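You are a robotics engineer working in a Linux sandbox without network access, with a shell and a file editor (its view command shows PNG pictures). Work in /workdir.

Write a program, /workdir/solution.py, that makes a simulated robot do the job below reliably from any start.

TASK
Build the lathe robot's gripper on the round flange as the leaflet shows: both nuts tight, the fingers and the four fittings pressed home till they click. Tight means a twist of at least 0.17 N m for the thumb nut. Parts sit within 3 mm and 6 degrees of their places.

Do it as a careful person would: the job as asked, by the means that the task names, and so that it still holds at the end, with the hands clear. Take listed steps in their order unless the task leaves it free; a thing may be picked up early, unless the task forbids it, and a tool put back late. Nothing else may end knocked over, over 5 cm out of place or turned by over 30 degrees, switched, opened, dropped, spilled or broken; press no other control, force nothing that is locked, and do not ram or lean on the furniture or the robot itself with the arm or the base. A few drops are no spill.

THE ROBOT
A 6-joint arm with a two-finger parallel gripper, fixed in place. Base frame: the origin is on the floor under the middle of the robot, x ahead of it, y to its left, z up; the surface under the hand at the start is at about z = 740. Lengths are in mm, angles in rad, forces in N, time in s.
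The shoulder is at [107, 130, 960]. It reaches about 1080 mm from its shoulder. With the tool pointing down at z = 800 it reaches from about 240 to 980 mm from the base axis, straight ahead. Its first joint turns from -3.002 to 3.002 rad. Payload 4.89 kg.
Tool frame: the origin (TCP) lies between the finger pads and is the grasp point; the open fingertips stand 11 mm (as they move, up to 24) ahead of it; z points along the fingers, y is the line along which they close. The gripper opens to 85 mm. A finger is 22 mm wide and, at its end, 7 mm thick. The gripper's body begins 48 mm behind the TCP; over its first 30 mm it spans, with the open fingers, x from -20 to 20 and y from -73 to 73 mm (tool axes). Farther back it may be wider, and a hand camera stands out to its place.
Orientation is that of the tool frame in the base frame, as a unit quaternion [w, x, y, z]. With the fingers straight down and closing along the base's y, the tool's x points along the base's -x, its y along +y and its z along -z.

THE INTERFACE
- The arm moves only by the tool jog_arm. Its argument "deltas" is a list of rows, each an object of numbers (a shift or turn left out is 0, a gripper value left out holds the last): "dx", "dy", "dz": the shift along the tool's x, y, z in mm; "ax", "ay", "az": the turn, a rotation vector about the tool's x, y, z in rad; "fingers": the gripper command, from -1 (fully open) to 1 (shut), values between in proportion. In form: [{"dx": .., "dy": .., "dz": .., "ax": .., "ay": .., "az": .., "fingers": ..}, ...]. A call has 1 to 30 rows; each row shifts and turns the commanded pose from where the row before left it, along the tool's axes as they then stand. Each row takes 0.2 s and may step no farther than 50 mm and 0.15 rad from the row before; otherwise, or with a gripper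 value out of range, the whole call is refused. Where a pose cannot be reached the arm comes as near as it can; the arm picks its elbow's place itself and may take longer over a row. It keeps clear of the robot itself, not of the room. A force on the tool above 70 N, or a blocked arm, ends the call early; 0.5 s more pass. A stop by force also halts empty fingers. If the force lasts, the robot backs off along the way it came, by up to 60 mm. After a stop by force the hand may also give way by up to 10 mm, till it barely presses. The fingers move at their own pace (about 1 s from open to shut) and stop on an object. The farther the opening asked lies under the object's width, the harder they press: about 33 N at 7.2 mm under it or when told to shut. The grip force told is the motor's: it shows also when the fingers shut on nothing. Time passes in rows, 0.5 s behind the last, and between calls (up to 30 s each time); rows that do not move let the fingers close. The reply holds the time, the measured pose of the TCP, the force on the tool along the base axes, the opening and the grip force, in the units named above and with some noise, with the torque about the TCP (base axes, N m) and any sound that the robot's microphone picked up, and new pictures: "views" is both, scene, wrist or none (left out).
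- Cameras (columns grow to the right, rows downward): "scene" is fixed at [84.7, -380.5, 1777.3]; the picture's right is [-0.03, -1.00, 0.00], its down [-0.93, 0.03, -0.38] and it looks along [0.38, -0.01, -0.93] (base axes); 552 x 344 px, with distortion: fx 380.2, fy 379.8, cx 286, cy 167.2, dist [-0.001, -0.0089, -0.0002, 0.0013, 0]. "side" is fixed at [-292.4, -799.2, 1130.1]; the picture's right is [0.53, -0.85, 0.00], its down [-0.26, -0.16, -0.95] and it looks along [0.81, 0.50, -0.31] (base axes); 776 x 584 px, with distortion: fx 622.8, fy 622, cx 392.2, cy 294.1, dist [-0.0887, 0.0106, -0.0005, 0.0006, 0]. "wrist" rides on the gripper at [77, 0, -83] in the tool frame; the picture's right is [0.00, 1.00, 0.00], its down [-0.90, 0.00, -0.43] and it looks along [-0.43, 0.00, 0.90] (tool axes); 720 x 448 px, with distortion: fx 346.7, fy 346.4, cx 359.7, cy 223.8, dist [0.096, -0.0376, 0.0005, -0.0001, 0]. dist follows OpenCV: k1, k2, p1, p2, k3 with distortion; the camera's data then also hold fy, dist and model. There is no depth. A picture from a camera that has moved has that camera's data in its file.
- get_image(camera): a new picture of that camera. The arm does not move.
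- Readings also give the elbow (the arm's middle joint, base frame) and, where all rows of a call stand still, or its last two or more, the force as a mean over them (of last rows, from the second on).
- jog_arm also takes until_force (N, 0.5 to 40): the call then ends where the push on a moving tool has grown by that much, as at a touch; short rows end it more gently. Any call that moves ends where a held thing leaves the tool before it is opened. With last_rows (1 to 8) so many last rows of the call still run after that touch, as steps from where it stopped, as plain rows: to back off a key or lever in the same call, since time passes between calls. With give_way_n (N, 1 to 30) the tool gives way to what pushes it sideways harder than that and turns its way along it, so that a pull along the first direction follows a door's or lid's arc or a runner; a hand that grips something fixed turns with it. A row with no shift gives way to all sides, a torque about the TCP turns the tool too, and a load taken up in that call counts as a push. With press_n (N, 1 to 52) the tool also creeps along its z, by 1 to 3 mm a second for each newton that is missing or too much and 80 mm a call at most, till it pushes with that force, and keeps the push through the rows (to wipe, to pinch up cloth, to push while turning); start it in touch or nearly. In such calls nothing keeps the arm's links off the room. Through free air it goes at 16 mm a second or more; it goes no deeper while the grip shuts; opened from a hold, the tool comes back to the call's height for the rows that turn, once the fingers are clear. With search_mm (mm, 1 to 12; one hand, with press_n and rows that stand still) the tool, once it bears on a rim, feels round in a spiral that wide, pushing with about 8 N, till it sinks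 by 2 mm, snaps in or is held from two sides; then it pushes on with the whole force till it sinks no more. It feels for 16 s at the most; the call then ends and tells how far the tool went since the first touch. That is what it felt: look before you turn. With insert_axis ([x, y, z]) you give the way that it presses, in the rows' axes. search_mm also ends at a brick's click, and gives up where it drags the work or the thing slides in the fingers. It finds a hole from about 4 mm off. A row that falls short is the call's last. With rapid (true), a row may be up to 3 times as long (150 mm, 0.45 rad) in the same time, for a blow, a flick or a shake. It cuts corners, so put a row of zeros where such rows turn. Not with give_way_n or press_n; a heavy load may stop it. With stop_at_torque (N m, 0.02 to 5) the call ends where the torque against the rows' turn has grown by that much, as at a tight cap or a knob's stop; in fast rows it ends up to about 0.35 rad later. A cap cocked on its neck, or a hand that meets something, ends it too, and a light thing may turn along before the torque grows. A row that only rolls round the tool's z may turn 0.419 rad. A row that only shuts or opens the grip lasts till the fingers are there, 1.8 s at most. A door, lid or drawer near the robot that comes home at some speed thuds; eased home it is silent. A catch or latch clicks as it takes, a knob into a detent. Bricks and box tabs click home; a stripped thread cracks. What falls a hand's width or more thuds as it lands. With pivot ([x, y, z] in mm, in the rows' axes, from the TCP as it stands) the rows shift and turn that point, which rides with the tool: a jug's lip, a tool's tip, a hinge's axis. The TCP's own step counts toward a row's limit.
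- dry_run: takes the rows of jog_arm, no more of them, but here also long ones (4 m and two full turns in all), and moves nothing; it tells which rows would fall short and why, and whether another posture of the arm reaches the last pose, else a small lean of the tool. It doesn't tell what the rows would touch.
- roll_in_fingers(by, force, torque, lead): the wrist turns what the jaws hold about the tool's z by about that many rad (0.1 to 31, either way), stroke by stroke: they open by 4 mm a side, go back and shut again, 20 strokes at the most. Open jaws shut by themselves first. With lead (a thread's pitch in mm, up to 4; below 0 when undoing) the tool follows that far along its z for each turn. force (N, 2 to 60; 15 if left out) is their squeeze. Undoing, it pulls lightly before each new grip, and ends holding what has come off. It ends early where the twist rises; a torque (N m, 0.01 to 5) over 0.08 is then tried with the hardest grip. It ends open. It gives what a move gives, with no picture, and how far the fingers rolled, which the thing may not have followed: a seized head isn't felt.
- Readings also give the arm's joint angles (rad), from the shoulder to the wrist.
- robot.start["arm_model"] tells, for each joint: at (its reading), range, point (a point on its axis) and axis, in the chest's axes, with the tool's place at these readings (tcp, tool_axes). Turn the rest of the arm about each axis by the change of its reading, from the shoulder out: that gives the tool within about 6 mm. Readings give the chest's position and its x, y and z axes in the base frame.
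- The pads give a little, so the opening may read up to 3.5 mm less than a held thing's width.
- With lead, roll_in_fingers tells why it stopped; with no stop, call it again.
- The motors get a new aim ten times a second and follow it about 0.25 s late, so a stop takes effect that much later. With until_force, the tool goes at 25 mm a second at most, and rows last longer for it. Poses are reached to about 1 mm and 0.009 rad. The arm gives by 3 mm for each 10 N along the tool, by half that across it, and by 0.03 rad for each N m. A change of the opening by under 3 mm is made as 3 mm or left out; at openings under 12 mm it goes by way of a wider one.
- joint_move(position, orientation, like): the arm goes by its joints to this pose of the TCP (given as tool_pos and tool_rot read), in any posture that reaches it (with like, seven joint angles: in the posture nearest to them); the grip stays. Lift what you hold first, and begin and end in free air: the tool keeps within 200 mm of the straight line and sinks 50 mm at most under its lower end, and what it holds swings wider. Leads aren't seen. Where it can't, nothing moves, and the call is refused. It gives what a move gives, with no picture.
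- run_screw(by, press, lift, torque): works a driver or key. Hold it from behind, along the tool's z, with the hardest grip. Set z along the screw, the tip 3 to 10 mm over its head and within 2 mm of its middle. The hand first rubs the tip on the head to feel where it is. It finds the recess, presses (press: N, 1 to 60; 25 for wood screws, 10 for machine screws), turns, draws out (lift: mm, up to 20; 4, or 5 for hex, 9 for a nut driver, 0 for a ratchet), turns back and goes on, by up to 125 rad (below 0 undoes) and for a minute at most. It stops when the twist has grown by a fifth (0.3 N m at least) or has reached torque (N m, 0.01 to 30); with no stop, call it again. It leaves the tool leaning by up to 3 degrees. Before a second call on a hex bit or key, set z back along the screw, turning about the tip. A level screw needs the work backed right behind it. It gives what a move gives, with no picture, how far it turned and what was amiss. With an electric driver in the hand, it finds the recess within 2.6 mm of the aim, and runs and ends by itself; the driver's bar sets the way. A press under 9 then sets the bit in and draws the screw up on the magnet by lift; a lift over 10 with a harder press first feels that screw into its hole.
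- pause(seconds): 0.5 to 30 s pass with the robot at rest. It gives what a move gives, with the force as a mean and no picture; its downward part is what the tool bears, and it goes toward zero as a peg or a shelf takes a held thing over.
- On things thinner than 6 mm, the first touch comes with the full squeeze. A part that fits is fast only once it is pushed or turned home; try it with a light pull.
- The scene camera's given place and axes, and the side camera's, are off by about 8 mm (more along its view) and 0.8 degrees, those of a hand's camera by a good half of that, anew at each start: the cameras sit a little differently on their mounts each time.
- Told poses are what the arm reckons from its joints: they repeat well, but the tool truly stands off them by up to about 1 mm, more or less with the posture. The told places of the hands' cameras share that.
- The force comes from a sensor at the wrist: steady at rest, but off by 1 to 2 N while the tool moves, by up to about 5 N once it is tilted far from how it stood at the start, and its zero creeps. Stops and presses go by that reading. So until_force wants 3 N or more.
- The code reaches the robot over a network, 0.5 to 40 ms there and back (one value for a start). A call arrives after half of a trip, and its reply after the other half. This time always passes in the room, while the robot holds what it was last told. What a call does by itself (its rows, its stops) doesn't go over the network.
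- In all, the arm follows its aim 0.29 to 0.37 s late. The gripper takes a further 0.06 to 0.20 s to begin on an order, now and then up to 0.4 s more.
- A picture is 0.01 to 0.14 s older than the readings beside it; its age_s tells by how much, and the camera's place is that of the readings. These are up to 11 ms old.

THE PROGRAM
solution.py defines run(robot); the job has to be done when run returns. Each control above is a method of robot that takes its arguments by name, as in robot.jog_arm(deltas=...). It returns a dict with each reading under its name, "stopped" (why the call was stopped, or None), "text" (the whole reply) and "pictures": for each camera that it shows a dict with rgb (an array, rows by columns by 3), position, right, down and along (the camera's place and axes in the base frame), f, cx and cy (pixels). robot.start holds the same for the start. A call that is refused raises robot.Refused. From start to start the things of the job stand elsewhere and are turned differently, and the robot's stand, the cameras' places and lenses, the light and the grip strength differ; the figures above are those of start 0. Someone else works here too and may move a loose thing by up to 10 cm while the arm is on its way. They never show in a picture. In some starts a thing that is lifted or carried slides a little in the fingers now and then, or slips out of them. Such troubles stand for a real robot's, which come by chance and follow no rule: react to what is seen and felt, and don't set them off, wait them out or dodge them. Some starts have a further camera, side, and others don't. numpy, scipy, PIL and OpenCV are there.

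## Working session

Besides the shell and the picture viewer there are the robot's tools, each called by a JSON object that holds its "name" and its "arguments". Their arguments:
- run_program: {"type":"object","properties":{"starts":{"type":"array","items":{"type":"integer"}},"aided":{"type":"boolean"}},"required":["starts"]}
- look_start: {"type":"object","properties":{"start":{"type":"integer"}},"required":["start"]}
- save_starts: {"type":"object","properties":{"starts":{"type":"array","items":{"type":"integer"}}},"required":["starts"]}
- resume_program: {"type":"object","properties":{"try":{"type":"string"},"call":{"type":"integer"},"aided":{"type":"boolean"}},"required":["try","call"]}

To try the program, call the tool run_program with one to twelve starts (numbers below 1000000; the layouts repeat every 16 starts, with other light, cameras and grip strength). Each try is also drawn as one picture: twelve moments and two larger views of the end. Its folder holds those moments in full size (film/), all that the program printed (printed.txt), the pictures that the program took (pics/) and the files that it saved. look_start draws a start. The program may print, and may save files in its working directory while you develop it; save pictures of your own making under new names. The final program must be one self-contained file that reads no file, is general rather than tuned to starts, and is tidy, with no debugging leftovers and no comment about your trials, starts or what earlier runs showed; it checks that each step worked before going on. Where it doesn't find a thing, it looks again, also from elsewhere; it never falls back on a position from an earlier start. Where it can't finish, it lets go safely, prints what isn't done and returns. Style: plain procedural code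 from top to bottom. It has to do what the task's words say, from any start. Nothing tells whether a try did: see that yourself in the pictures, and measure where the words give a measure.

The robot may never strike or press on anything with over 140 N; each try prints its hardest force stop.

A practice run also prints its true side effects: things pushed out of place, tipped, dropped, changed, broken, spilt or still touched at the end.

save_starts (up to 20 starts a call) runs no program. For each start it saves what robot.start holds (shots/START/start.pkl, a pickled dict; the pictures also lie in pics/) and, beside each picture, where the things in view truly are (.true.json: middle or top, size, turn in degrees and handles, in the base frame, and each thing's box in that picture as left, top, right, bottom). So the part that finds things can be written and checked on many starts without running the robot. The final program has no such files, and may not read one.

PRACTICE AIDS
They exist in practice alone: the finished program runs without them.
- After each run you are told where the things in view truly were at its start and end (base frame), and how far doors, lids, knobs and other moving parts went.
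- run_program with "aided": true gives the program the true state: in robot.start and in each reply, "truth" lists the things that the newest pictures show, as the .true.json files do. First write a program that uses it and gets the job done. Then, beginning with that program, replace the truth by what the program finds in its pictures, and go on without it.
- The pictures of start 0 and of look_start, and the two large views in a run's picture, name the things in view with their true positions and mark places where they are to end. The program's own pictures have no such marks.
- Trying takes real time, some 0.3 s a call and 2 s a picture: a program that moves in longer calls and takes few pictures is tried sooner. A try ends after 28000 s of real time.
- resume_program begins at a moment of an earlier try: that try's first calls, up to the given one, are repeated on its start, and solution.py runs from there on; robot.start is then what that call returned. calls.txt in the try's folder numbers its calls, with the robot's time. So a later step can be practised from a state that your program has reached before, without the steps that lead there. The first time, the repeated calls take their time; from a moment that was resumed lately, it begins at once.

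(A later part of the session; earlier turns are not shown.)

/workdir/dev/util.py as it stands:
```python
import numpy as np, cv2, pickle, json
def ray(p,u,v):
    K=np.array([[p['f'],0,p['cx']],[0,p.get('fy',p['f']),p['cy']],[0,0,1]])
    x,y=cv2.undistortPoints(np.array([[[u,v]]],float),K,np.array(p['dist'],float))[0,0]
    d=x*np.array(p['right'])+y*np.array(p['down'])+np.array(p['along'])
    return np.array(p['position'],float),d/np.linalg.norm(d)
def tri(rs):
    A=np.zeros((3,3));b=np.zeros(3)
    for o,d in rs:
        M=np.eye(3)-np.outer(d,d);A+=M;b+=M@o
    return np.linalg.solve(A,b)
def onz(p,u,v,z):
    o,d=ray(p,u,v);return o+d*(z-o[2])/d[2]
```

```bash
cd /workdir
cat > dev/vis.py <<'E'
import cv2
import numpy as np
from scipy.spatial.transform import Rotation

UP = np.array([0.0, 0.0, 1.0])

def turn(vector):
    return Rotation.from_rotvec(vector).as_matrix()

def frame(position, rotation=np.eye(3)):
    T = np.eye(4)
    T[:3, :3], T[:3, 3] = rotation, position
    return T

def upright(x, y, z, yaw=0.0):
    return frame([x, y, z], turn([0, 0, yaw]))

def nudge(step):
    return frame(step[:3], turn(np.asarray(step[3:]) / 50))

def apply(T, points):
    return np.asarray(points, float) @ T[:3, :3].T + T[:3, 3]

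def yaw_of(T):
    return np.arctan2(T[1, 0], T[0, 0])

def wrap(a, period=2*np.pi):
    return (a + period/2) % period - period/2

def circle(d, z, x=0.0, y=0.0, n=32):
    a = (np.arange(n) + 0.5) * 2 * np.pi / n
    r = d / 2 * (1 + np.pi**2 / (3 * n * n))
    return np.c_[x + r * np.cos(a), y + r * np.sin(a), np.full(n, float(z))]

def oblong(x0, x1, width, z):
    return np.array([[x0, -width/2, z], [x1, -width/2, z], [x1, width/2, z], [x0, width/2, z]], float)

def rounded(length, width, r, z):
    a = np.linspace(0, np.pi/2, 6)
    return np.vstack([np.c_[sx*(length/2-r) + r*np.cos(a+k*np.pi/2), sy*(width/2-r) + r*np.sin(a+k*np.pi/2), np.full(6, float(z))]
                      for k, (sx, sy) in enumerate(((1, 1), (-1, 1), (-1, -1), (1, -1)))])

def rod(d, z0, z1, x=0.0, y=0.0, top=None, n=32):
    return circle(d, z0, x, y, n), circle(top or d, z1, x, y, n)

def block(x0, x1, width, z0, z1):
    return oblong(x0, x1, width, z0), oblong(x0, x1, width, z1)

def hull(low, high):
    side = np.cross(np.roll(low, -1, 0) - low, high - low)
    side /= np.linalg.norm(side, axis=1)[:, None]
    return np.vstack([side, UP, -UP]), np.r_[(side * low).sum(1), high[0, 2], -low[0, 2]]

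def shape(solids, marks=(), step=1.2):
    """Edge samples: point, direction, the normals of the two faces that meet there, sharpness, id."""
    rows, hulls = [], []
    def edge(a, b, n1, n2, sharp, tag):
        length = np.linalg.norm(b - a)
        n = max(1, int(round(length / step)))
        for s in (np.arange(n) + 0.5) / n:
            rows.append(np.r_[a + s * (b - a), (b - a) / length, n1, n2, sharp, tag, length/n])
    for k, (low, high) in enumerate(solids):
        normals, offsets = hull(low, high)
        hulls.append((normals, offsets))
        n = len(low)
        for i in range(n):
            j = (i + 1) % n
            edge(high[i], high[j], normals[i], UP, 1, 10*k)
            edge(low[i], low[j], normals[i], -UP, 1, 10*k+1)
            edge(low[j], high[j], normals[i], normals[j], normals[i] @ normals[j] < 0.8, 10*k+2)
    for k, ring in enumerate(marks):
        for a, b in zip(ring, np.roll(ring, -1, 0)):
            edge(a, b, UP, UP, 1, 100+k)
    return dict(edges=np.array(rows), hulls=hulls, solids=solids, marks=marks)

def blocked(hulls, eye, points, margin=0.25):
    """Which points are hidden from the eye by convex bodies (shrunk by the margin)."""
    hidden = np.zeros(len(points), bool)
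    for normals, offsets in hulls:
        gap = offsets - margin - normals @ eye
        rate = (points - eye) @ normals.T
        with np.errstate(divide='ignore', invalid='ignore'):
            t = gap / rate
        enter = np.where(rate < 0, t, 0).max(1)
        leave = np.where(rate >= 0, t, 1).min(1)
        hidden |= np.maximum(enter,0) < np.minimum(leave,1)
    return hidden

def make_view(pic, width=85.0):
    axes = np.c_[pic['right'], pic['down'], pic['along']]
    rgb = np.asarray(pic['rgb'], np.float32)
    return dict(told=frame(pic['position'], Rotation.from_matrix(axes).as_matrix()), rgb=rgb,
                tone=np.log(cv2.GaussianBlur(rgb, (0, 0), 0.6) + 25), width=width,
                K=np.array([[pic['f'], 0, pic['cx']], [0, pic.get('fy', pic['f']), pic['cy']], [0, 0, 1.0]]),
                dist=np.array(pic.get('dist', np.zeros(5)), float))

def project(view, cam, points):
    p = (points - cam[:3, 3]) @ cam[:3, :3]
    depth = np.maximum(p[:, 2], 1.0)
    x, y = np.clip(p[:, 0] / depth, -1.4, 1.4), np.clip(p[:, 1] / depth, -1.4, 1.4)
    k1, k2, p1, p2, k3 = view['dist']
    r2 = x * x + y * y
    g = 1 + r2 * (k1 + r2 * (k2 + r2 * k3))
    K = view['K']
    return np.c_[K[0, 0] * (x * g + 2 * p1 * x * y + p2 * (r2 + 2 * x * x)) + K[0, 2],
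                 K[1, 1] * (y * g + p1 * (r2 + 2 * y * y) + 2 * p2 * x * y) + K[1, 2]]

def sample(image, uv):
    uv = uv.astype(np.float32)
    return cv2.remap(image, uv[..., 0], uv[..., 1], cv2.INTER_LINEAR, borderMode=cv2.BORDER_REPLICATE)

def seen_edges(model, view, cam):
    """cam: camera pose in the model's frame. Returns indices of visible samples, their pixels and normals."""
    e = model['edges']
    eye = cam[:3, 3]
    sight = eye - e[:, :3]
    a, b = (e[:, 6:9] * sight).sum(1) > 0, (e[:, 9:12] * sight).sum(1) > 0
    idx = np.flatnonzero(np.where(e[:, 12] > 0, a | b, a != b))
    idx = idx[~blocked(model['hulls'], eye, e[idx, :3])]
    uv = project(view, cam, e[idx, :3])
    t = project(view, cam, e[idx, :3] + 0.5*e[idx, 3:6]) - uv
    size = np.linalg.norm(t, axis=1) + 1e-9
    h, w = view['rgb'].shape[:2]
    ok = (uv > 4).all(1) & (uv[:, 0] < w - 5) & (uv[:, 1] < h - 5)
    return idx[ok], uv[ok], (np.c_[-t[:, 1], t[:, 0]] / size[:, None])[ok], (2*size*e[idx,14])[ok]

def match_edges(view, uv, normal, reach):
    """For each sample the offset (px) along its normal to the likeliest edge, and that edge's strength."""
    s = np.arange(-reach - 1, reach + 1.01, 0.5)
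    along = np.c_[normal[:, 1], -normal[:, 0]]
    line = uv[:, None] + s[None, :, None] * normal[:, None]
    prof = sum(sample(view['tone'], line + k * along[:, None]) for k in (-1, 0, 1)) / 3
    g = np.linalg.norm(prof[:, 2:] - prof[:, :-2], axis=2)
    s = s[1:-1]
    mid = g[:, 1:-1]
    peak = (mid >= g[:, :-2]) & (mid >= g[:, 2:])
    merit = peak * mid / (mid + 0.15) * np.exp(-0.5 * (s[1:-1] / (0.8*reach))**2)
    k = merit.argmax(1) + 1
    i = np.arange(len(uv))
    a, b, c = g[i, k - 1], g[i, k], g[i, k + 1]
    offset = s[k] + 0.25 * np.clip((a - c) / (a - 2 * b + c - 1e-9), -1, 1)
    return offset, np.where(merit.max(1) > 0, b * b / (b * b + 0.06**2), 0)

def fit(sights, x, prior=0.0, reaches=(6, 4, 3, 2, 2)):
    """sights(x) lists (model, view, camera pose in the model's frame). Returns the best x and the share of edges found."""
    x = np.array(x, float)
    x0 = x.copy()
    for reach in reaches:
        now = sights(x)
        moved = [sights(x + 0.01 * d) for d in np.eye(len(x))]
        J, r, w, L = [], [], [], []
        for i, (model, view, cam) in enumerate(now):
            idx, uv, normal, length = seen_edges(model, view, cam)
            if len(idx) < 3: continue
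            offset, strength = match_edges(view, uv, normal, reach)
            J.append(np.stack([((project(view, m[i][2], m[i][0]['edges'][idx, :3]) - uv) * normal).sum(1) / 0.01 for m in moved], 1))
            r.append(offset); w.append(strength); L.append(length)
        if not J: return x, 0.0
        J, r, w, L = np.vstack(J), np.concatenate(r), np.concatenate(w), np.concatenate(L)
        d = np.zeros(len(x))
        P = np.eye(len(x)) * prior
        for scale in (reach, reach / 2, reach / 4):
            W = L * w / (1 + ((r - J @ d) / scale)**2)**2
            d = np.linalg.solve(J.T @ (J * W[:, None]) + P + 0.5*np.eye(len(x)), J.T @ (W * r) - P @ (x - x0))
        x += d
    res = r - J @ d
    fit.last=(J,res,W)
    return x, float((L * w * np.exp(-0.5 * (res / 0.7)**2)).sum() / L.sum())

def overlay(sights, s=4, pad=12, size=None):
    out=[]
    for model, view, cam in sights:
        idx, uv, n, _ = seen_edges(model, view, cam)
        if len(idx)==0: continue
        c=(uv.min(0)+uv.max(0))/2; half=(uv.max(0)-uv.min(0)).max()/2+pad
        k=size/(2*half) if size else s
        N=int(round(2*half*k))
        M=np.array([[-k,0,N/2+k*c[0]],[0,-k,N/2+k*c[1]]])
        im=cv2.warpAffine(view['rgb'][:,:,::-1].astype(np.uint8),M,(N,N),flags=cv2.INTER_CUBIC)
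        for p in uv@M[:,:2].T+M[:,2]: cv2.circle(im,(int(p[0]*16),int(p[1]*16)),14,(255,0,255),-1,cv2.LINE_AA,4)
        out.append(im)
    return out
def grid(ims,cols,name):
    ims=list(ims)
    while len(ims)%cols: ims.append(ims[0]*0)
    cv2.imwrite(name,np.vstack([np.hstack(ims[i:i+cols]) for i in range(0,len(ims),cols)]))
inv=np.linalg.inv
E
cat > dev/cal1.py <<'E'
from vis import *
import pickle,glob
from util import onz
D='../runs/004_start0/'
fs=sorted(glob.glob(D+'flange*'))
pics=[pickle.load(open(f,'rb'))['pic'] for f in fs]
views=[make_view(p) for p in pics]
def chroma(v):
    t=np.log(cv2.GaussianBlur(v['rgb'],(0,0),1)+8); return np.dstack([t[...,0]-t[...,1],t[...,2]-t[...,1]])
obs=[]
for v,p in zip(views,pics):
    c=chroma(v);o={}
    for name,ref,xy in (('b',(-.45,.55),(-32,-52)),('r',(1.05,0),(32,-52)),('y',(.25,-.95),(-32,52)),('o',(.6,-.85),(32,52))):
        m=(np.linalg.norm(c-ref,axis=2)<0.25).astype(np.uint8)
        n,l,st,ce=cv2.connectedComponentsWithStats(m)
        g=apply(upright(478,-354,776,-3*np.pi/4),[xy[0],xy[1],0])
        guv=project(v,v['told'],g[None])[0]
        k=min((k for k in range(1,n) if st[k,4]>150),key=lambda k:np.linalg.norm(ce[k]-guv),default=None)
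        if k and np.linalg.norm(ce[k]-guv)<40: obs.append((v,np.r_[xy,0],ce[k]))
from scipy.optimize import least_squares
def res(x):
    F=upright(*x[:3],x[3]/50);C=nudge(x[4:10])
    return np.concatenate([project(v,inv(F)@v['told']@C,p[None])[0]-uv for v,p,uv in obs])
r=least_squares(res,[478,-354,776,-3*np.pi/4*50,0,0,0,0,0,0],loss='soft_l1');print(len(obs),r.x.round(2),np.abs(r.fun).mean())
def flange(px,py,d,D,zD,H,sx,sd):
    return shape([rod(D,-15,zD,n=96),rod(sd,0,H,-sx),rod(sd,0,H,sx)],[circle(d,0,a*px,b*py) for a in (-1,1) for b in (-1,1)])
g0=np.array([32,52,24,156,-0.5,78,52,6.])
def s1(x):
    F=upright(*x[:3],x[3]/50);C=nudge(x[4:10]);return [(M,v,inv(F)@v['told']@C) for v in views]
M=shape([],[circle(24,0,a*32,b*52) for a in (-1,1) for b in (-1,1)])
x,q=fit(s1,r.x);print(x.round(2),q)
M=shape([],[circle(24,0,a*32,b*52) for a in (-1,1) for b in (-1,1)]+[circle(156,0,n=96)])
x2,q=fit(s1,x);print(x2.round(2),q)
pickle.dump(x,open('cal0.pkl','wb'))
for f,(m,v,cam) in zip(fs,s1(x)):
    y,q=fit(lambda y:[(m,v,nudge(y)@cam)],np.zeros(6),reaches=(3,2,2));print(f[-22:],y.round(2),round(q,2))
M=flange(*g0)
grid(overlay(s1(x)[::3],size=800),2,'o.png')
E
cd dev; python3 cal1.py
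```

```text
30 [ 4.8775e+02 -3.4618e+02  7.7478e+02 -1.1912e+02  4.2200e+00  2.9000e-01
 -3.9000e-01  2.0000e-02 -5.9000e-01  1.3800e+00] 0.6964700580199477
[ 4.8742e+02 -3.4597e+02  7.7561e+02 -1.1821e+02  3.1700e+00 -4.7000e-01
 -2.3400e+00 -9.0000e-02 -3.4000e-01  4.3000e-01] 0.8451114252378336
[ 4.8733e+02 -3.4595e+02  7.7459e+02 -1.1776e+02  2.2900e+00  2.8000e-01
 -2.1800e+00  7.0000e-02 -1.6000e-01  2.0000e-02] 0.7989245483626266
flange_-135_45_250.pkl [ 0.31 -0.2   0.38 -0.04  0.18 -0.05] 0.78
flange_-135_65_230.pkl [ 0.01 -0.04  0.57  0.06 -0.22 -0.02] 0.85
flange_-135_90_220.pkl [ 0.27  0.11  1.12 -0.08  0.43 -0.03] 0.87
flange_-190_65_230.pkl [-0.18 -0.23  1.    0.3   0.04 -0.01] 0.81
/flange_-45_45_230.pkl [ 0.15  0.37  0.86 -0.05 -0.19  0.06] 0.77
/flange_-45_65_230.pkl [-0.08  0.03  0.83  0.17 -0.06  0.01] 0.84
/flange_-45_90_220.pkl [-0.11  0.03  0.87 -0.11  0.39 -0.03] 0.87
/flange_100_65_230.pkl [-0.1  -0.26  0.6   0.26  0.17 -0.14] 0.84
0/flange_45_65_230.pkl [-0.17 -0.21  0.57  0.19  0.13  0.  ] 0.82
0/flange_45_90_220.pkl [ 0.15  0.17  1.09 -0.08  0.2  -0.02] 0.86
```

View /workdir/dev/o.png

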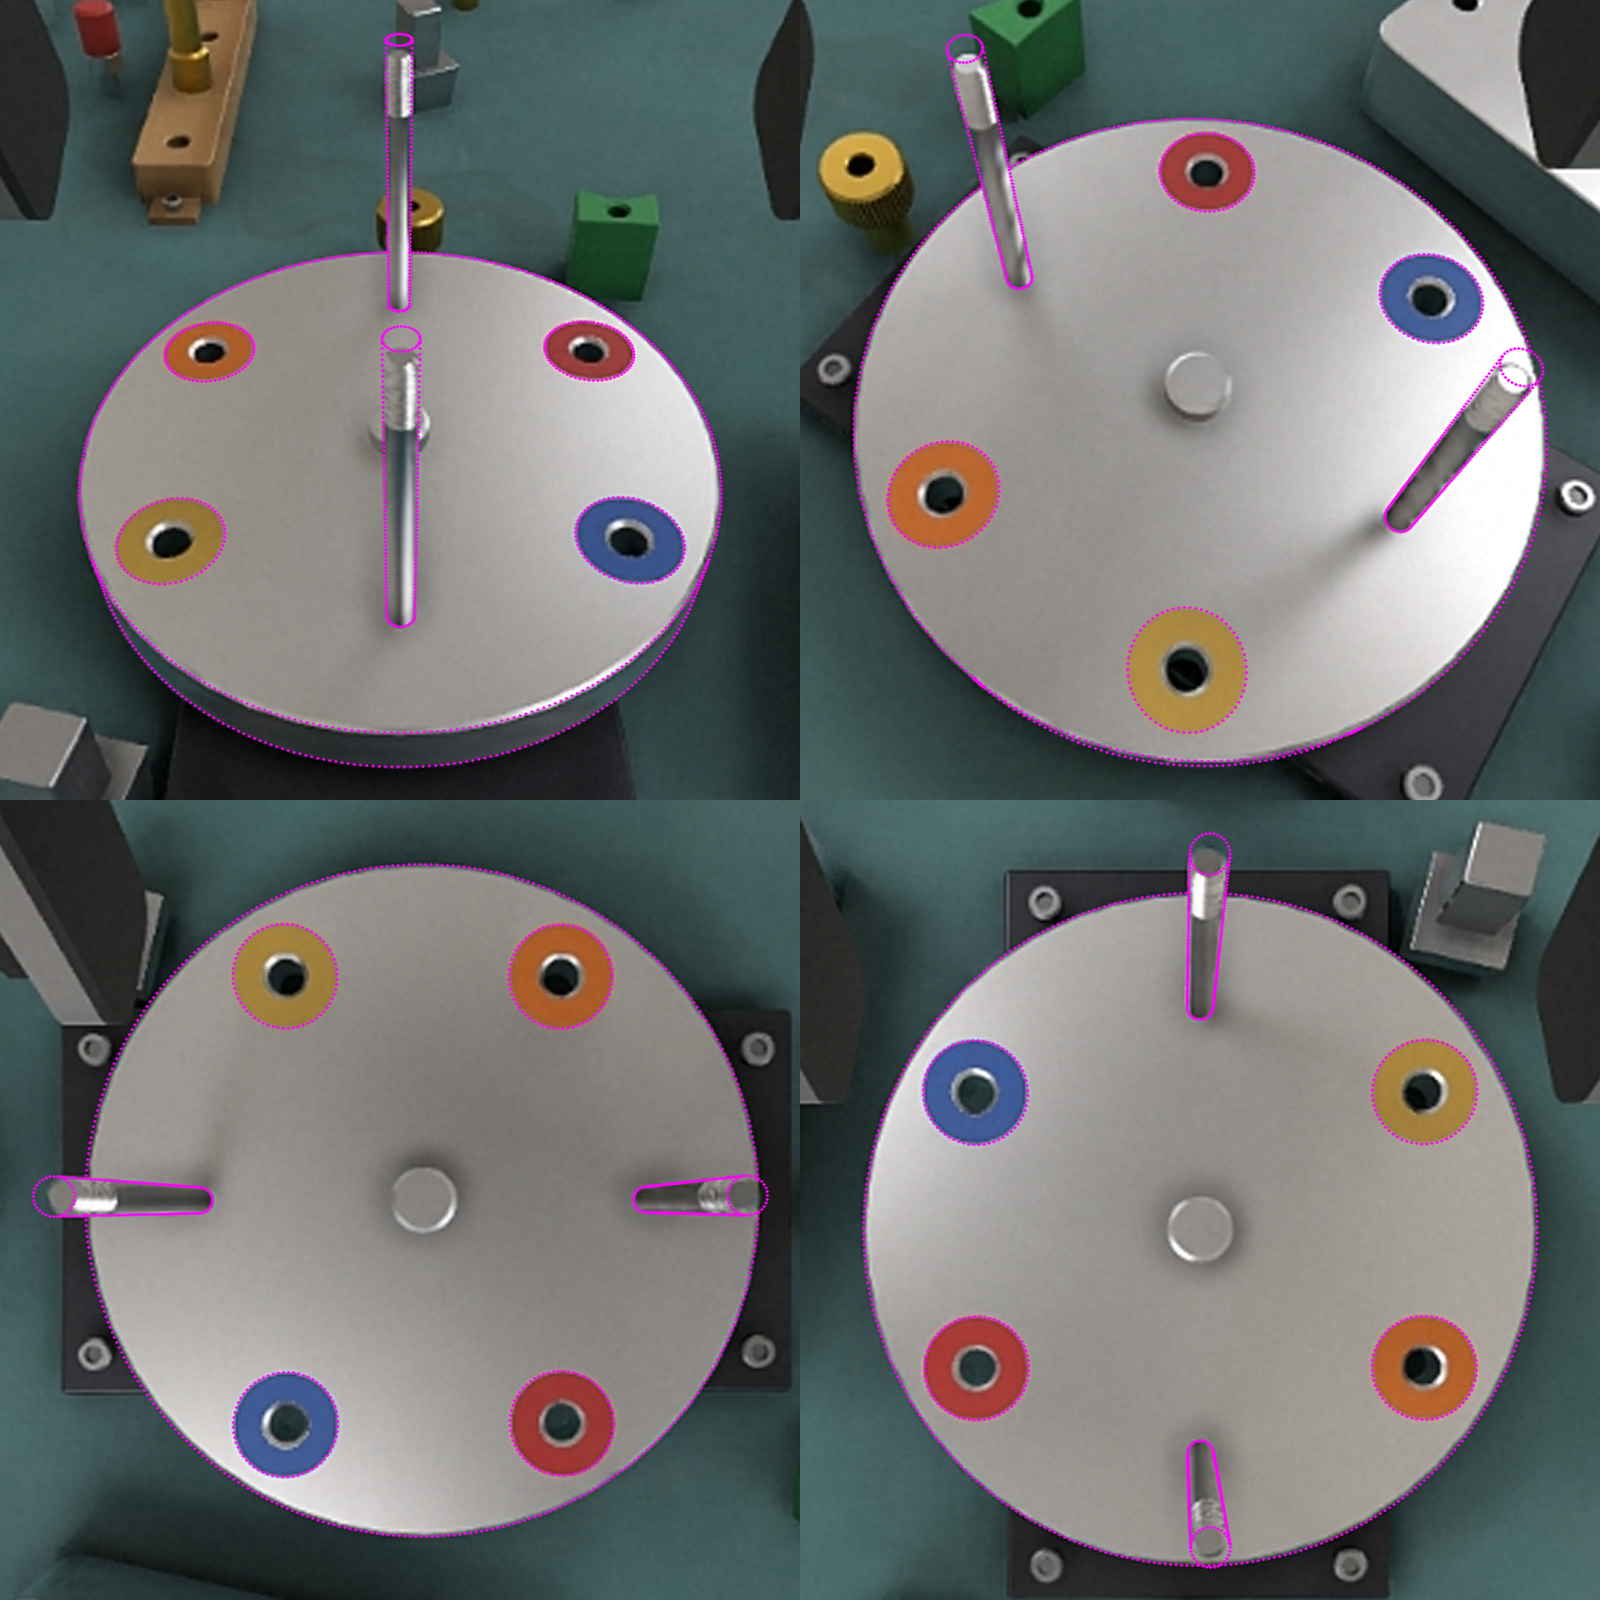

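```bash
cd /workdir/dev; sed -i 's/P + 0.5\*np.eye(len(x))/P + 0.01*np.eye(len(x))/' vis.py; cat > cal2.py <<'E'
from vis import *
import pickle,glob
np.set_printoptions(suppress=True,linewidth=200)
D='../runs/004_start0/'
fs=sorted(glob.glob(D+'flange*'))
views=[make_view(pickle.load(open(f,'rb'))['pic']) for f in fs]
x=pickle.load(open('cal0.pkl','rb'))
M=shape([],[circle(24,0,a*32,b*52) for a in (-1,1) for b in (-1,1)])
def s1(x):
    F=upright(*x[:3],x[3]/50);C=nudge(x[4:10]);return [(M,v,inv(F)@v['told']@C) for v in views]
x,q=fit(s1,x,reaches=(3,2,2,2,2,2));print(x.round(2),q,fit.last[1].std())
pickle.dump(x,open('cal0.pkl','wb'))
for f,(m,v,cam) in zip(fs,s1(x)):
    y,q=fit(lambda y:[(m,v,nudge(np.r_[y,0,0,0])@cam)],np.zeros(3),reaches=(3,2,2));print(f[-22:],y.round(2),round(q,2),np.median(np.abs(fit.last[1])).round(3))
# circle centres, free intrinsics
from scipy.optimize import least_squares
obs=[]
for m,v,cam in s1(x):
    idx,uv,n,L=seen_edges(m,v,cam);o,w=match_edges(v,uv,n,2);obs.append((v,m['edges'][idx,:3],m['edges'][idx,13],uv+o[:,None]*n,n,w))
def res(p,free):
    g=np.zeros(9);g[free]=p[10:]
    F=upright(*p[:3],p[3]/50);C=nudge(p[4:10]);out=[]
    for v,P,tag,uv,n,w in obs:
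        v=dict(v);K=v['K'].copy();K[0,0]+=g[0];K[1,1]+=g[0]+g[8];K[0,2]+=g[1];K[1,2]+=g[2];v['K']=K;v['dist']=v['dist']+[g[3]/100,0,0,0,0]
        c=np.c_[32*np.sign(P[:,0]),52*np.sign(P[:,1]),0*tag]
        Q=c+(P-c)*(1+g[4]/24)+np.sign(c)*[g[5],g[6],0]
        out.append(((project(v,inv(F)@v['told']@C,Q)-uv)*n).sum(1)*w+g[7])
    return np.concatenate(out)
for free in ([],[4,7],[4,5,6,7],[0,4,7],[0,1,2,3,4,7,8]):
    r=least_squares(res,np.r_[x,np.zeros(len(free))],loss='cauchy',f_scale=0.5,args=(free,));print(free,r.x.round(2),round(r.cost,1))
E
python3 cal2.py
```

```text
[ 487.42 -345.97  775.61 -118.21    3.19   -0.48   -2.34   -0.09   -0.35    0.44] 0.845307078967115 0.25061810396317435
flange_-135_45_250.pkl [-0.02 -0.21 -0.16] 0.87 0.31
flange_-135_65_230.pkl [-0.15  0.    0.11] 0.87 0.277
flange_-135_90_220.pkl [0.19 0.11 0.22] 0.87 0.282
flange_-190_65_230.pkl [-0.12 -0.    0.05] 0.86 0.29
/flange_-45_45_230.pkl [ 0.24 -0.18  0.5 ] 0.88 0.302
/flange_-45_65_230.pkl [-0.02 -0.14  0.25] 0.88 0.278
/flange_-45_90_220.pkl [-0.15 -0.   -0.07] 0.87 0.303
/flange_100_65_230.pkl [ 0.03 -0.08  0.03] 0.85 0.33
0/flange_45_65_230.pkl [ 0.1  -0.11  0.11] 0.86 0.336
0/flange_45_90_220.pkl [0.13 0.11 0.07] 0.86 0.305
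[] [ 487.42 -345.98  775.61 -118.2     3.27   -0.52   -2.3    -0.1    -0.37    0.43] 125.8
[4, 7] [ 487.42 -346.01  775.64 -118.26    3.34   -0.34   -1.92   -0.06   -0.38    0.48   -0.     -0.33] 45.4
[4, 5, 6, 7] [ 487.51 -345.94  775.65 -118.25    3.37   -0.37   -3.91   -0.07   -0.38    0.47    0.21    0.27    0.46   -0.34] 45.0
[0, 4, 7] [ 487.42 -346.    775.67 -118.25    3.32   -0.24   -0.54   -0.04   -0.38    0.47   -2.2    -0.09   -0.27] 44.9
[0, 1, 2, 3, 4, 7, 8] [ 487.43 -346.01  775.69 -118.26    3.35   -0.28    0.08    0.     -0.37    0.48   -2.99    0.1    -0.38   -0.69   -0.07   -0.27    0.  ] 44.8
```

```bash
cd /workdir/dev; python3 - <<'E'
s=open('vis.py').read()
s=s.replace("tone=np.log(cv2.GaussianBlur(rgb, (0, 0), 0.6) + 25)","tone=cv2.GaussianBlur(rgb, (0, 0), 0.6)")
s=s.replace("g = np.linalg.norm(prof[:, 2:] - prof[:, :-2], axis=2)","g = np.linalg.norm((prof[:, 2:] - prof[:, :-2]) / (prof.mean(1, keepdims=True) + 25), axis=2)")
open('vis.py','w').write(s)
E
python3 cal2.py | tail -5
cat > dims.py <<'E'
from vis import *
import pickle,glob,sys
np.set_printoptions(suppress=True,linewidth=200)
D='../runs/004_start0/'
cal=pickle.load(open('cal0.pkl','rb'));C=nudge(cal[4:10])
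def V(p): return [make_view(pickle.load(open(f,'rb'))['pic']) for f in sorted(glob.glob(D+p+'*'))]
def pad(g):
    a,b,c,w,h,hx,hd=g
    t=lambda s,z:np.array([[b,0,z],[b,s*w/2,z],[c,s*w/2,z]])[::s]
    return shape([block(b,a,w,0,h),(t(1,0),t(1,h)),(t(-1,0),t(-1,h))],[circle(hd,h,hx)])
parts={
'finger':('finger',(330,-695,-152),lambda g:shape([block(-12,g[0],g[1],0,g[2]),block(g[3],g[0],g[1],g[2],g[4]),rod(g[5],g[2],g[6],g[7])]),[12,28,20,4,48,6,43,-3.5]),
'jaw':('jaw',(309,-510,-20),lambda g:shape([(oblong(g[0],g[1],g[2],0),oblong(-12,g[1],g[2],g[3])),block(g[4],g[5],g[6],g[3],g[7])]),[-8,12,24,16,-5,9,16,41.3]),
'pad':('pad',(127,-534,-129),lambda g:pad([9,*g]),[-5,-9,26,32,1.5,7]),
'nut':('nut',(224,-561,0),lambda g:shape([rod(g[0],0,g[1]),rod(g[2],g[1],g[3])],[circle(g[4],33)]),[14,19,22,32,7]),
'spring':('spring',(528,-80,0),lambda g:shape([rod(g[0],1,g[1])],[circle(g[2],g[1])]),[22,13,17]),
'piston':('piston',(775,-152,0),lambda g:shape([rod(g[0],0,g[1]),rod(g[2],g[1],g[3])]),[35,10,10,35]),
'wedge':('piston',(757,-222,81),lambda g:shape([(oblong(-g[0]/2,g[0]/2,g[1],0),oblong(-g[2]/2,g[2]/2,g[1],g[3]))],[circle(g[4],g[3])]),[24,24,16,16,11]),
'valve':('pad',(152,-503,0),lambda g:shape([rod(g[0],g[1],g[2])]),[16,22,38.5]),
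'redvalve':('rack',(407,-607,0),lambda g:shape([rod(g[0],g[1],g[2]),rod(g[3],g[4],g[1]),rod(g[5],0,g[4])]),[16,22,38.5,13,14,8]),
'nozzle':('rack',(394,-560,0),lambda g:shape([rod(g[0],20,g[1]),rod(g[2],g[1],g[3]),rod(g[2],g[3],g[4],top=g[5])]),[16,32,13,66,82,4]),
'sensor':('rack',(323,-631,0),lambda g:shape([rod(g[0],20,g[1]),rod(g[0],g[1],g[2])]),[16,58,67]),
'housing':('housing',(425,-221,-149),lambda g:shape([(rounded(g[0],g[1],g[2],0),rounded(g[0],g[1],g[2],g[3]))],[circle(g[4],30),circle(g[5],30,-52),circle(g[5],30,52)]),[126,56,8,29.5,36,7]),
'guide':('guide',(615,-212,60),lambda g:shape([(rounded(g[0],g[1],g[2],0),rounded(g[0],g[1],g[2],g[3]))],[oblong(-g[4]/2,g[4]/2,g[6],24),circle(g[5],24,-52),circle(g[5],24,52),circle(g[7],g[8])]),[126,56,8,23.5,68,7,25,11,6]),
'cover':('cover',(652,4,-56),lambda g:shape([(rounded(g[0],g[1],g[2],0),rounded(g[0],g[1],g[2],g[3]))],[oblong(g[4],g[7],g[6],8),oblong(-g[7],-g[4],g[6],8),circle(g[5],8,-52),circle(g[5],8,52)]),[126,56,8,7.5,14,7,18,34]),
}
ims=[]
for name in sys.argv[1:]:
    pre,p,mk,g=parts[name];views=V(pre)
    M=mk(g)
    def s0(x): return [(M,v,inv(upright(x[0],x[1],740,x[2]/15))@v['told']@C) for v in views]
    x,q0=fit(s0,[p[0],p[1],np.radians(p[2])*15],reaches=(8,6,4,3,2,2))
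    def s1(x):
        m=mk(x[3:]+1e-3*np.pi);return [(m,v,inv(upright(x[0],x[1],740,x[2]/15))@v['told']@C) for v in views]
    try: x,q=fit(s1,np.r_[x,g],reaches=(4,3,3,2,2),prior=1)
    except Exception as e: print(e); x=np.r_[x,g];q=0
    print(name,x[:2].round(1),round(np.degrees(x[2]/15),1),x[3:].round(1),round(q0,2),round(q,2))
    ims+=overlay(s1(x),size=380)[:4]
grid(ims,5,'o.png')
E
python3 dims.py finger jaw pad nut spring piston wedge valve
```

```text
[] [ 487.43 -346.    775.64 -118.23    3.31   -0.41   -2.06   -0.08   -0.38    0.46] 66.6
[4, 7] [ 487.43 -346.01  775.65 -118.24    3.33   -0.35   -1.91   -0.07   -0.38    0.47   -0.02   -0.15] 45.4
[4, 5, 6, 7] [ 487.5  -345.95  775.66 -118.24    3.35   -0.38   -3.64   -0.07   -0.38    0.46    0.17    0.23    0.4    -0.16] 45.0
[0, 4, 7] [ 487.43 -346.    775.68 -118.23    3.3    -0.24   -0.43   -0.04   -0.38    0.46   -2.38   -0.12   -0.08] 44.8
[0, 1, 2, 3, 4, 7, 8] [ 487.43 -346.    775.72 -118.25    3.33   -0.33    0.41    0.02   -0.37    0.47   -3.49    0.09   -0.61   -0.83   -0.09   -0.09    0.04] 44.5
finger [ 329.7 -694. ] -153.1 [11.9 28.1 19.2  4.2 46.8  5.8 40.5 -3.7] 0.5 0.64
jaw [ 308.5 -508.9] -21.6 [-8.1 12.4 24.1 16.5 -4.6  9.3 15.9 40.8] 0.59 0.66
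pad [ 126.4 -533.1] -130.0 [-5.  -9.3 25.9 31.2  2.   6.7] 0.47 0.56
nut [ 223.7 -559.8] -6.6 [14.1 18.9 21.9 31.4  6.5] 0.64 0.73
spring [527.9 -79.2] 56.0 [21.1 12.1 16.8] 0.41 0.78
piston [ 775. -152.] 6.9 [35.7  8.8  9.9 34.3] 0.53 0.63
wedge [ 756.5 -221.3] 80.2 [24.6 24.1 17.  14.9 10.9] 0.55 0.71
valve [ 151.9 -502.3] -49.7 [16.1 21.3 38.3] 0.61 0.7
```

View /workdir/dev/o.png

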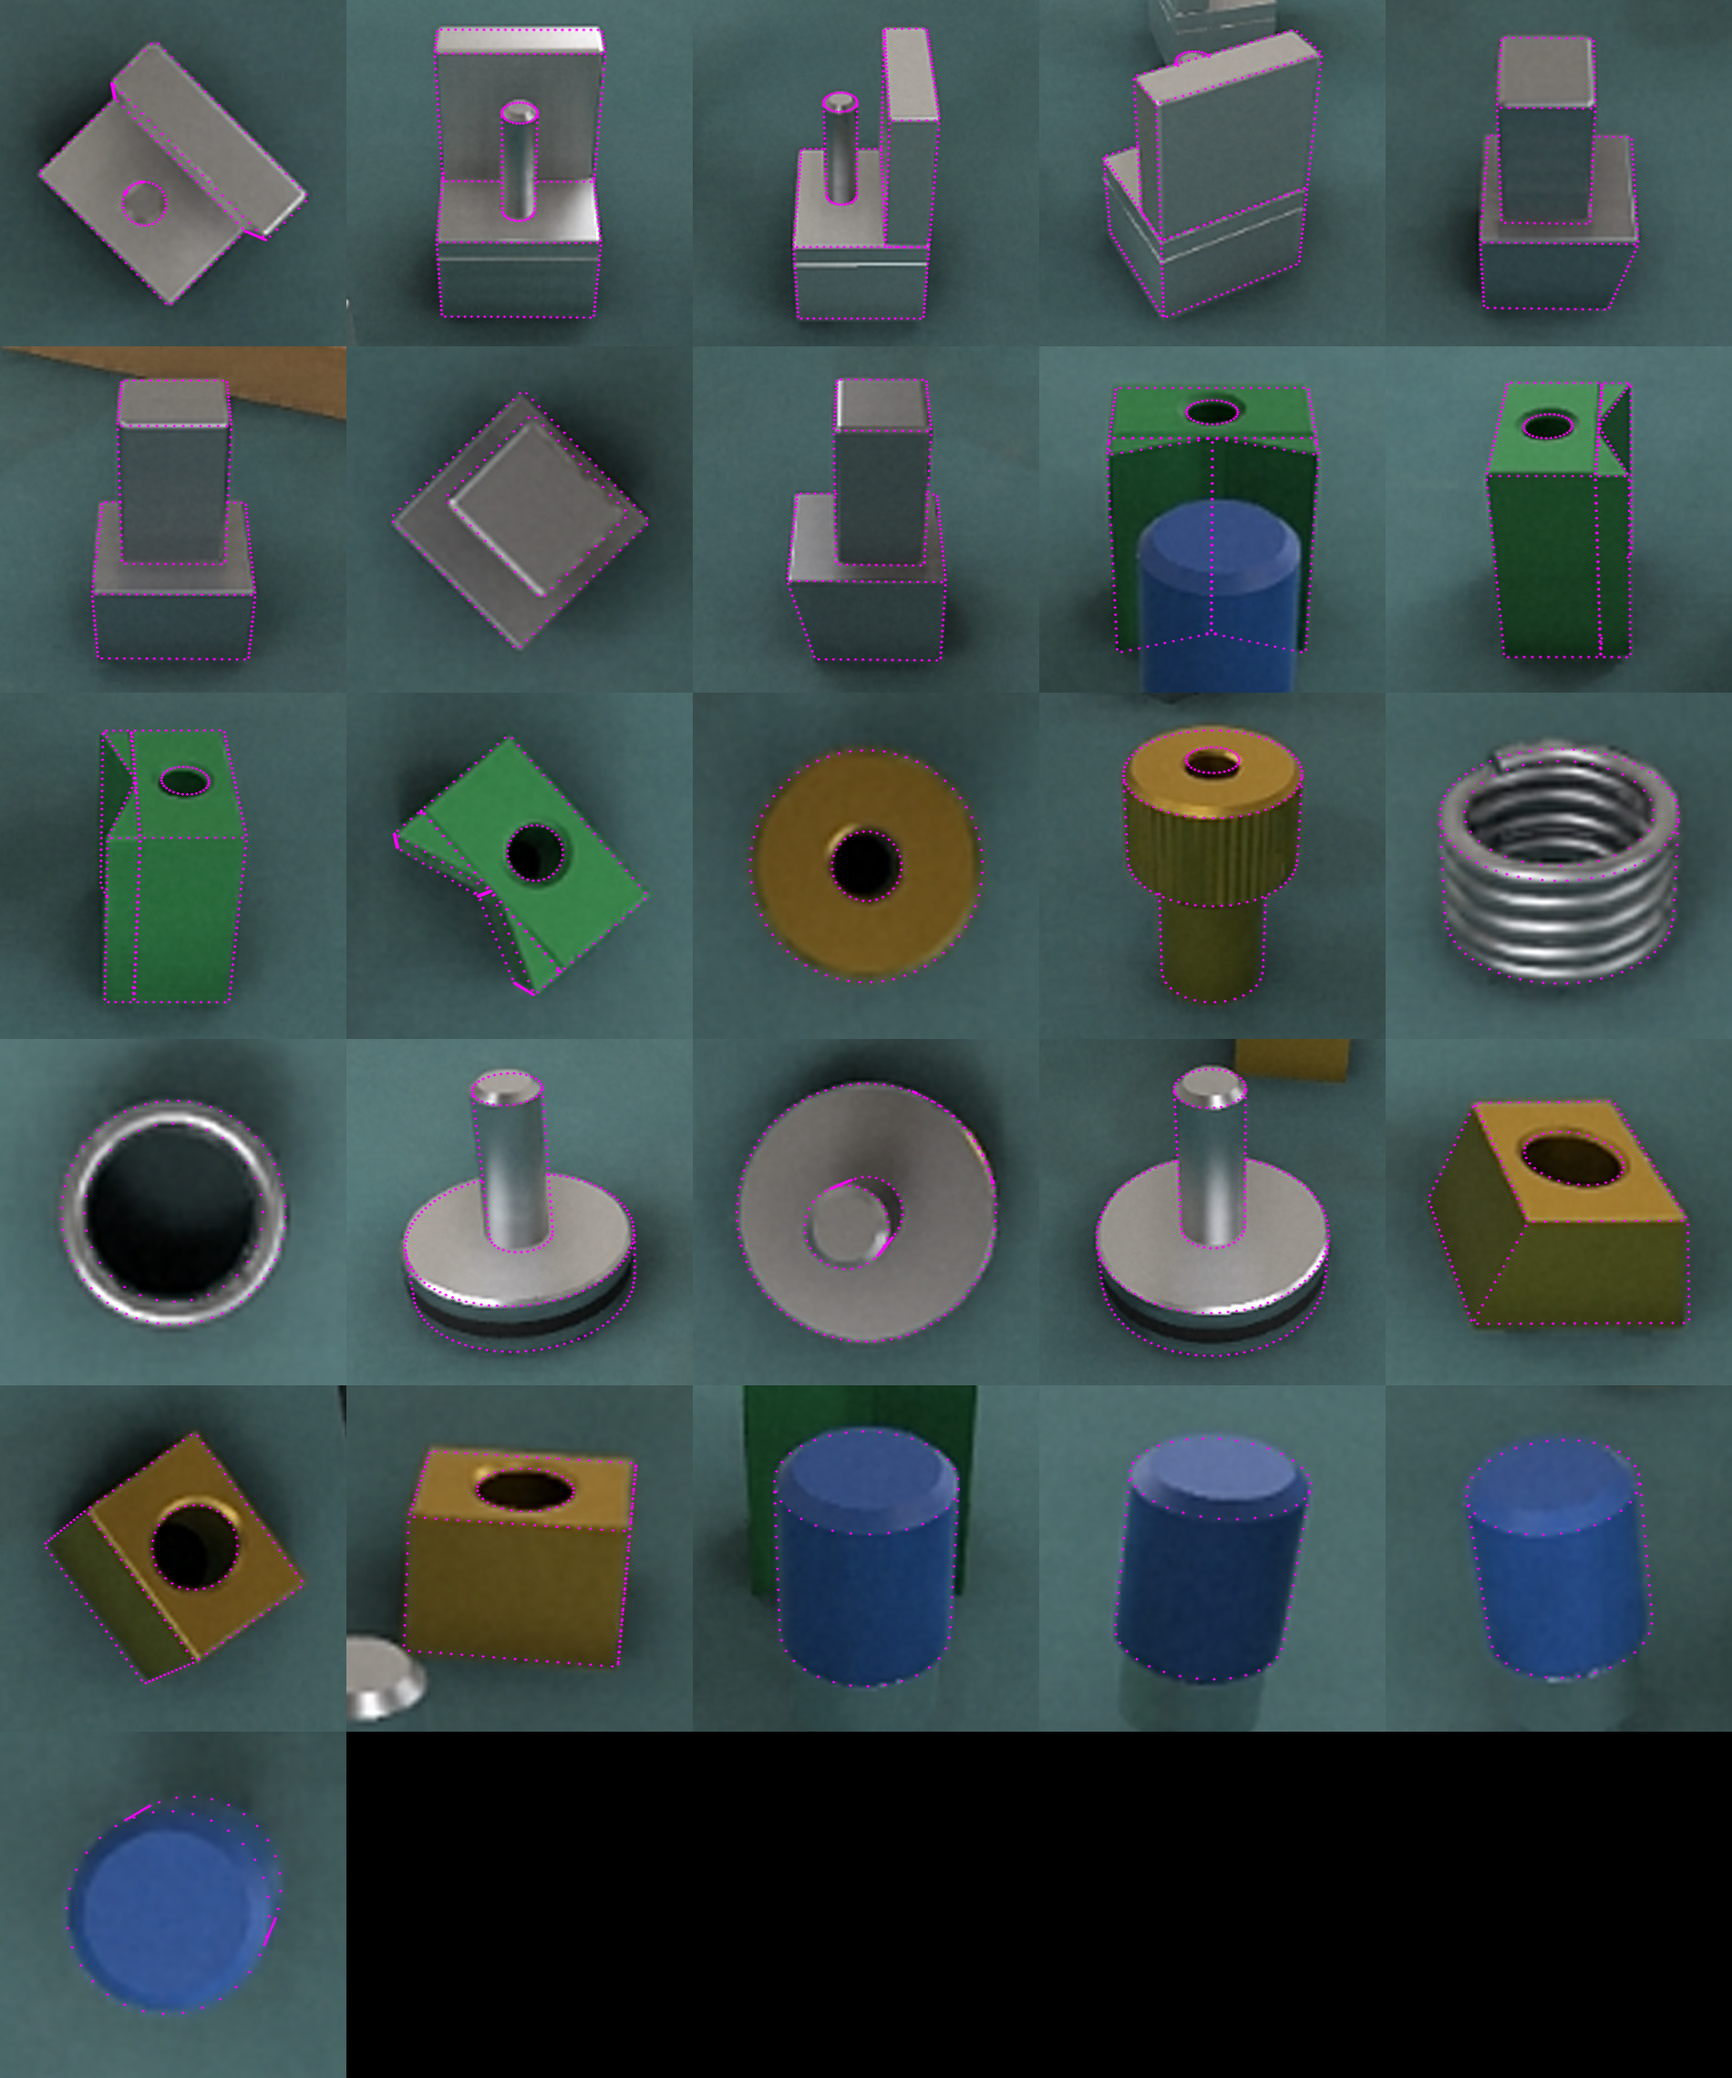

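```bash
cd /workdir/dev; sed -i 's/,740,x/,739.3,x/g; s/size=380)\[:4\]/size=400)[:3]/; s/grid(ims,5/grid(ims,4/' dims.py; python3 dims.py finger jaw pad nut spring piston wedge valve; python3 dims.py redvalve nozzle sensor housing guide cover;  sed -i 's/\[:3\]$/[1:4]/' dims.py; python3 dims.py redvalve nozzle sensor guide >/dev/null
```

```text
finger [ 329.6 -694. ] -153.1 [11.9 28.1 19.9  4.2 47.5  5.8 41.2 -3.7] 0.59 0.65
jaw [ 308.5 -508.9] -21.6 [-7.7 12.4 24.  17.1 -4.6  9.2 15.8 41.5] 0.53 0.66
pad [ 126.4 -533.1] -130.1 [-5.  -9.3 25.8 31.9  2.1  6.8] 0.51 0.55
index 1056 is out of bounds for axis 0 with size 1056
nut [ 223.9 -559.7] -2.2 [14. 19. 22. 32.  7.] 0.72 0
spring [527.9 -79.2] 40.2 [21.1 12.7 16.7] 0.59 0.73
piston [ 775.  -151.9] 3.3 [35.9  9.5  9.9 35. ] 0.58 0.64
wedge [ 756.6 -221.3] 80.3 [23.8 24.1 17.1 15.6 10.9] 0.64 0.77
valve [ 151.9 -502.3] -42.7 [16.1 22.  39. ] 0.61 0.69
redvalve [ 405.8 -606.6] -20.4 [15.8 21.5 38.3 13.6 12.5  7.6] 0.68 0.76
nozzle [ 394.  -559.7] -5.2 [16.  32.6 12.1 63.9 82.5  3.9] 0.45 0.65
index 1378 is out of bounds for axis 0 with size 1376
sensor [ 323.2 -629.9] 60.6 [16. 58. 67.] 0.16 0
housing [ 424.4 -220.3] -149.3 [126.1  55.9   8.1  29.5  36.6   6.9] 0.77 0.8
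guide [ 614.5 -211.7] 59.1 [125.9  56.1   8.1  23.6  67.6   7.   24.9  11.    6. ] 0.68 0.69
cover [651.2   4.5] -56.3 [125.7  56.1   8.1   7.5  13.3   7.4  17.7  34.7] 0.74 0.78
```

View /workdir/dev/o.png

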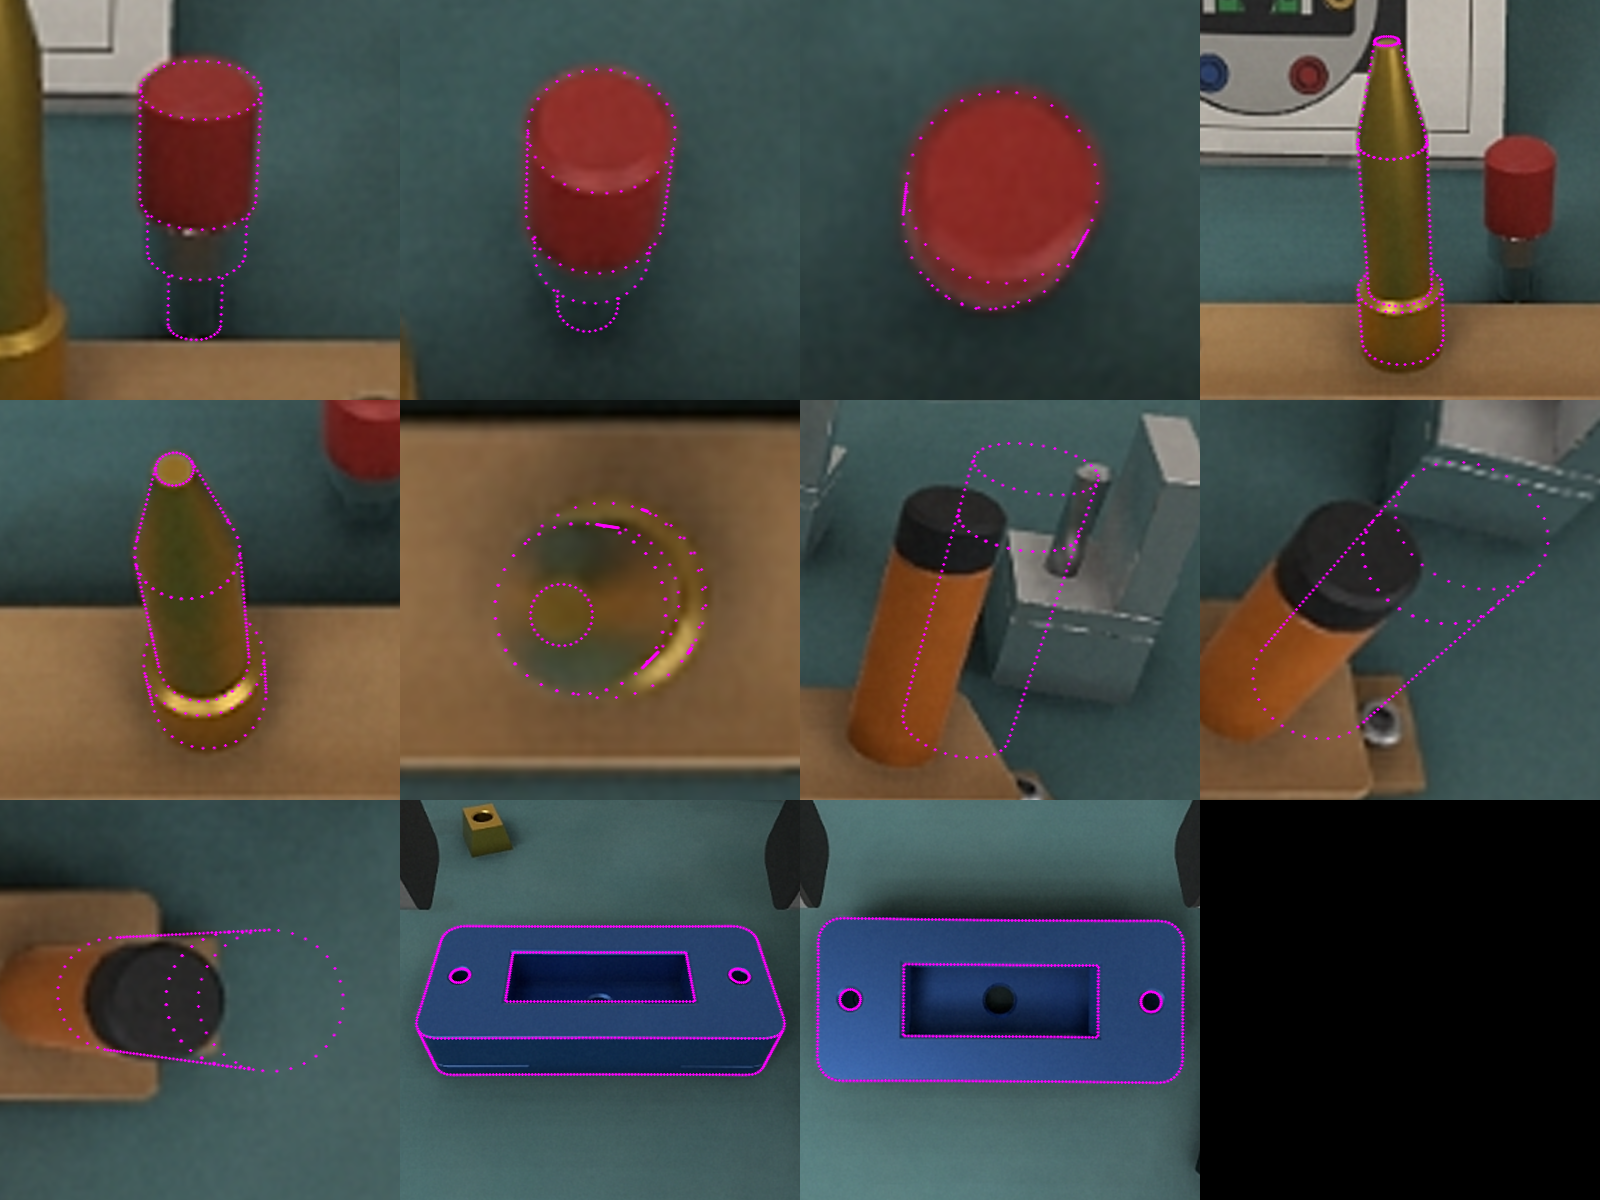

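```bash
cd /workdir/dev; python3 - <<'E'
s=open('dims.py').read()
s=s.replace("(323,-631,0)","(329,-625,0)").replace("[16,58,67]","[16,55,63]").replace("rod(g[0],20,g[1])","rod(g[0],18,g[1])")
s=s.replace("'housing':(","'rack':('rack',(378,-576,-135),lambda g:shape([(rounded(g[0],g[1],2,0),rounded(g[0],g[1],2,g[2]))],[circle(g[3],g[2],g[4]*k) for k in (-1.5,0.5)]),[172,30,18,9,46]),\n'housing':(")
s=s.replace("1e-3*np.pi","0").replace("[1:4]","[1:5]")
open('dims.py','w').write(s)
s=open('vis.py').read()
s=s.replace("n = max(1, int(round(length / step)))","n = int(length / step + 0.377) or 1")
open('vis.py','w').write(s)
E
python3 dims.py nut >/dev/null;python3 dims.py nut nozzle sensor rack; python3 dims.py sensor rack >/dev/null
```

```text
nut [ 223.7 -559.7] -1.2 [13.6 19.5 21.9 32.1  6.6] 0.72 0.77
nozzle [ 394.  -559.7] 104.1 [15.9 32.5 12.  63.9 82.1  4.1] 0.51 0.67
sensor [ 329.8 -622.9] -69.7 [13.8 54.2 60.8] 0.36 0.74
rack [ 376.6 -576.7] -135.6 [171.7  30.   17.2   8.8  46.2] 0.67 0.73
```

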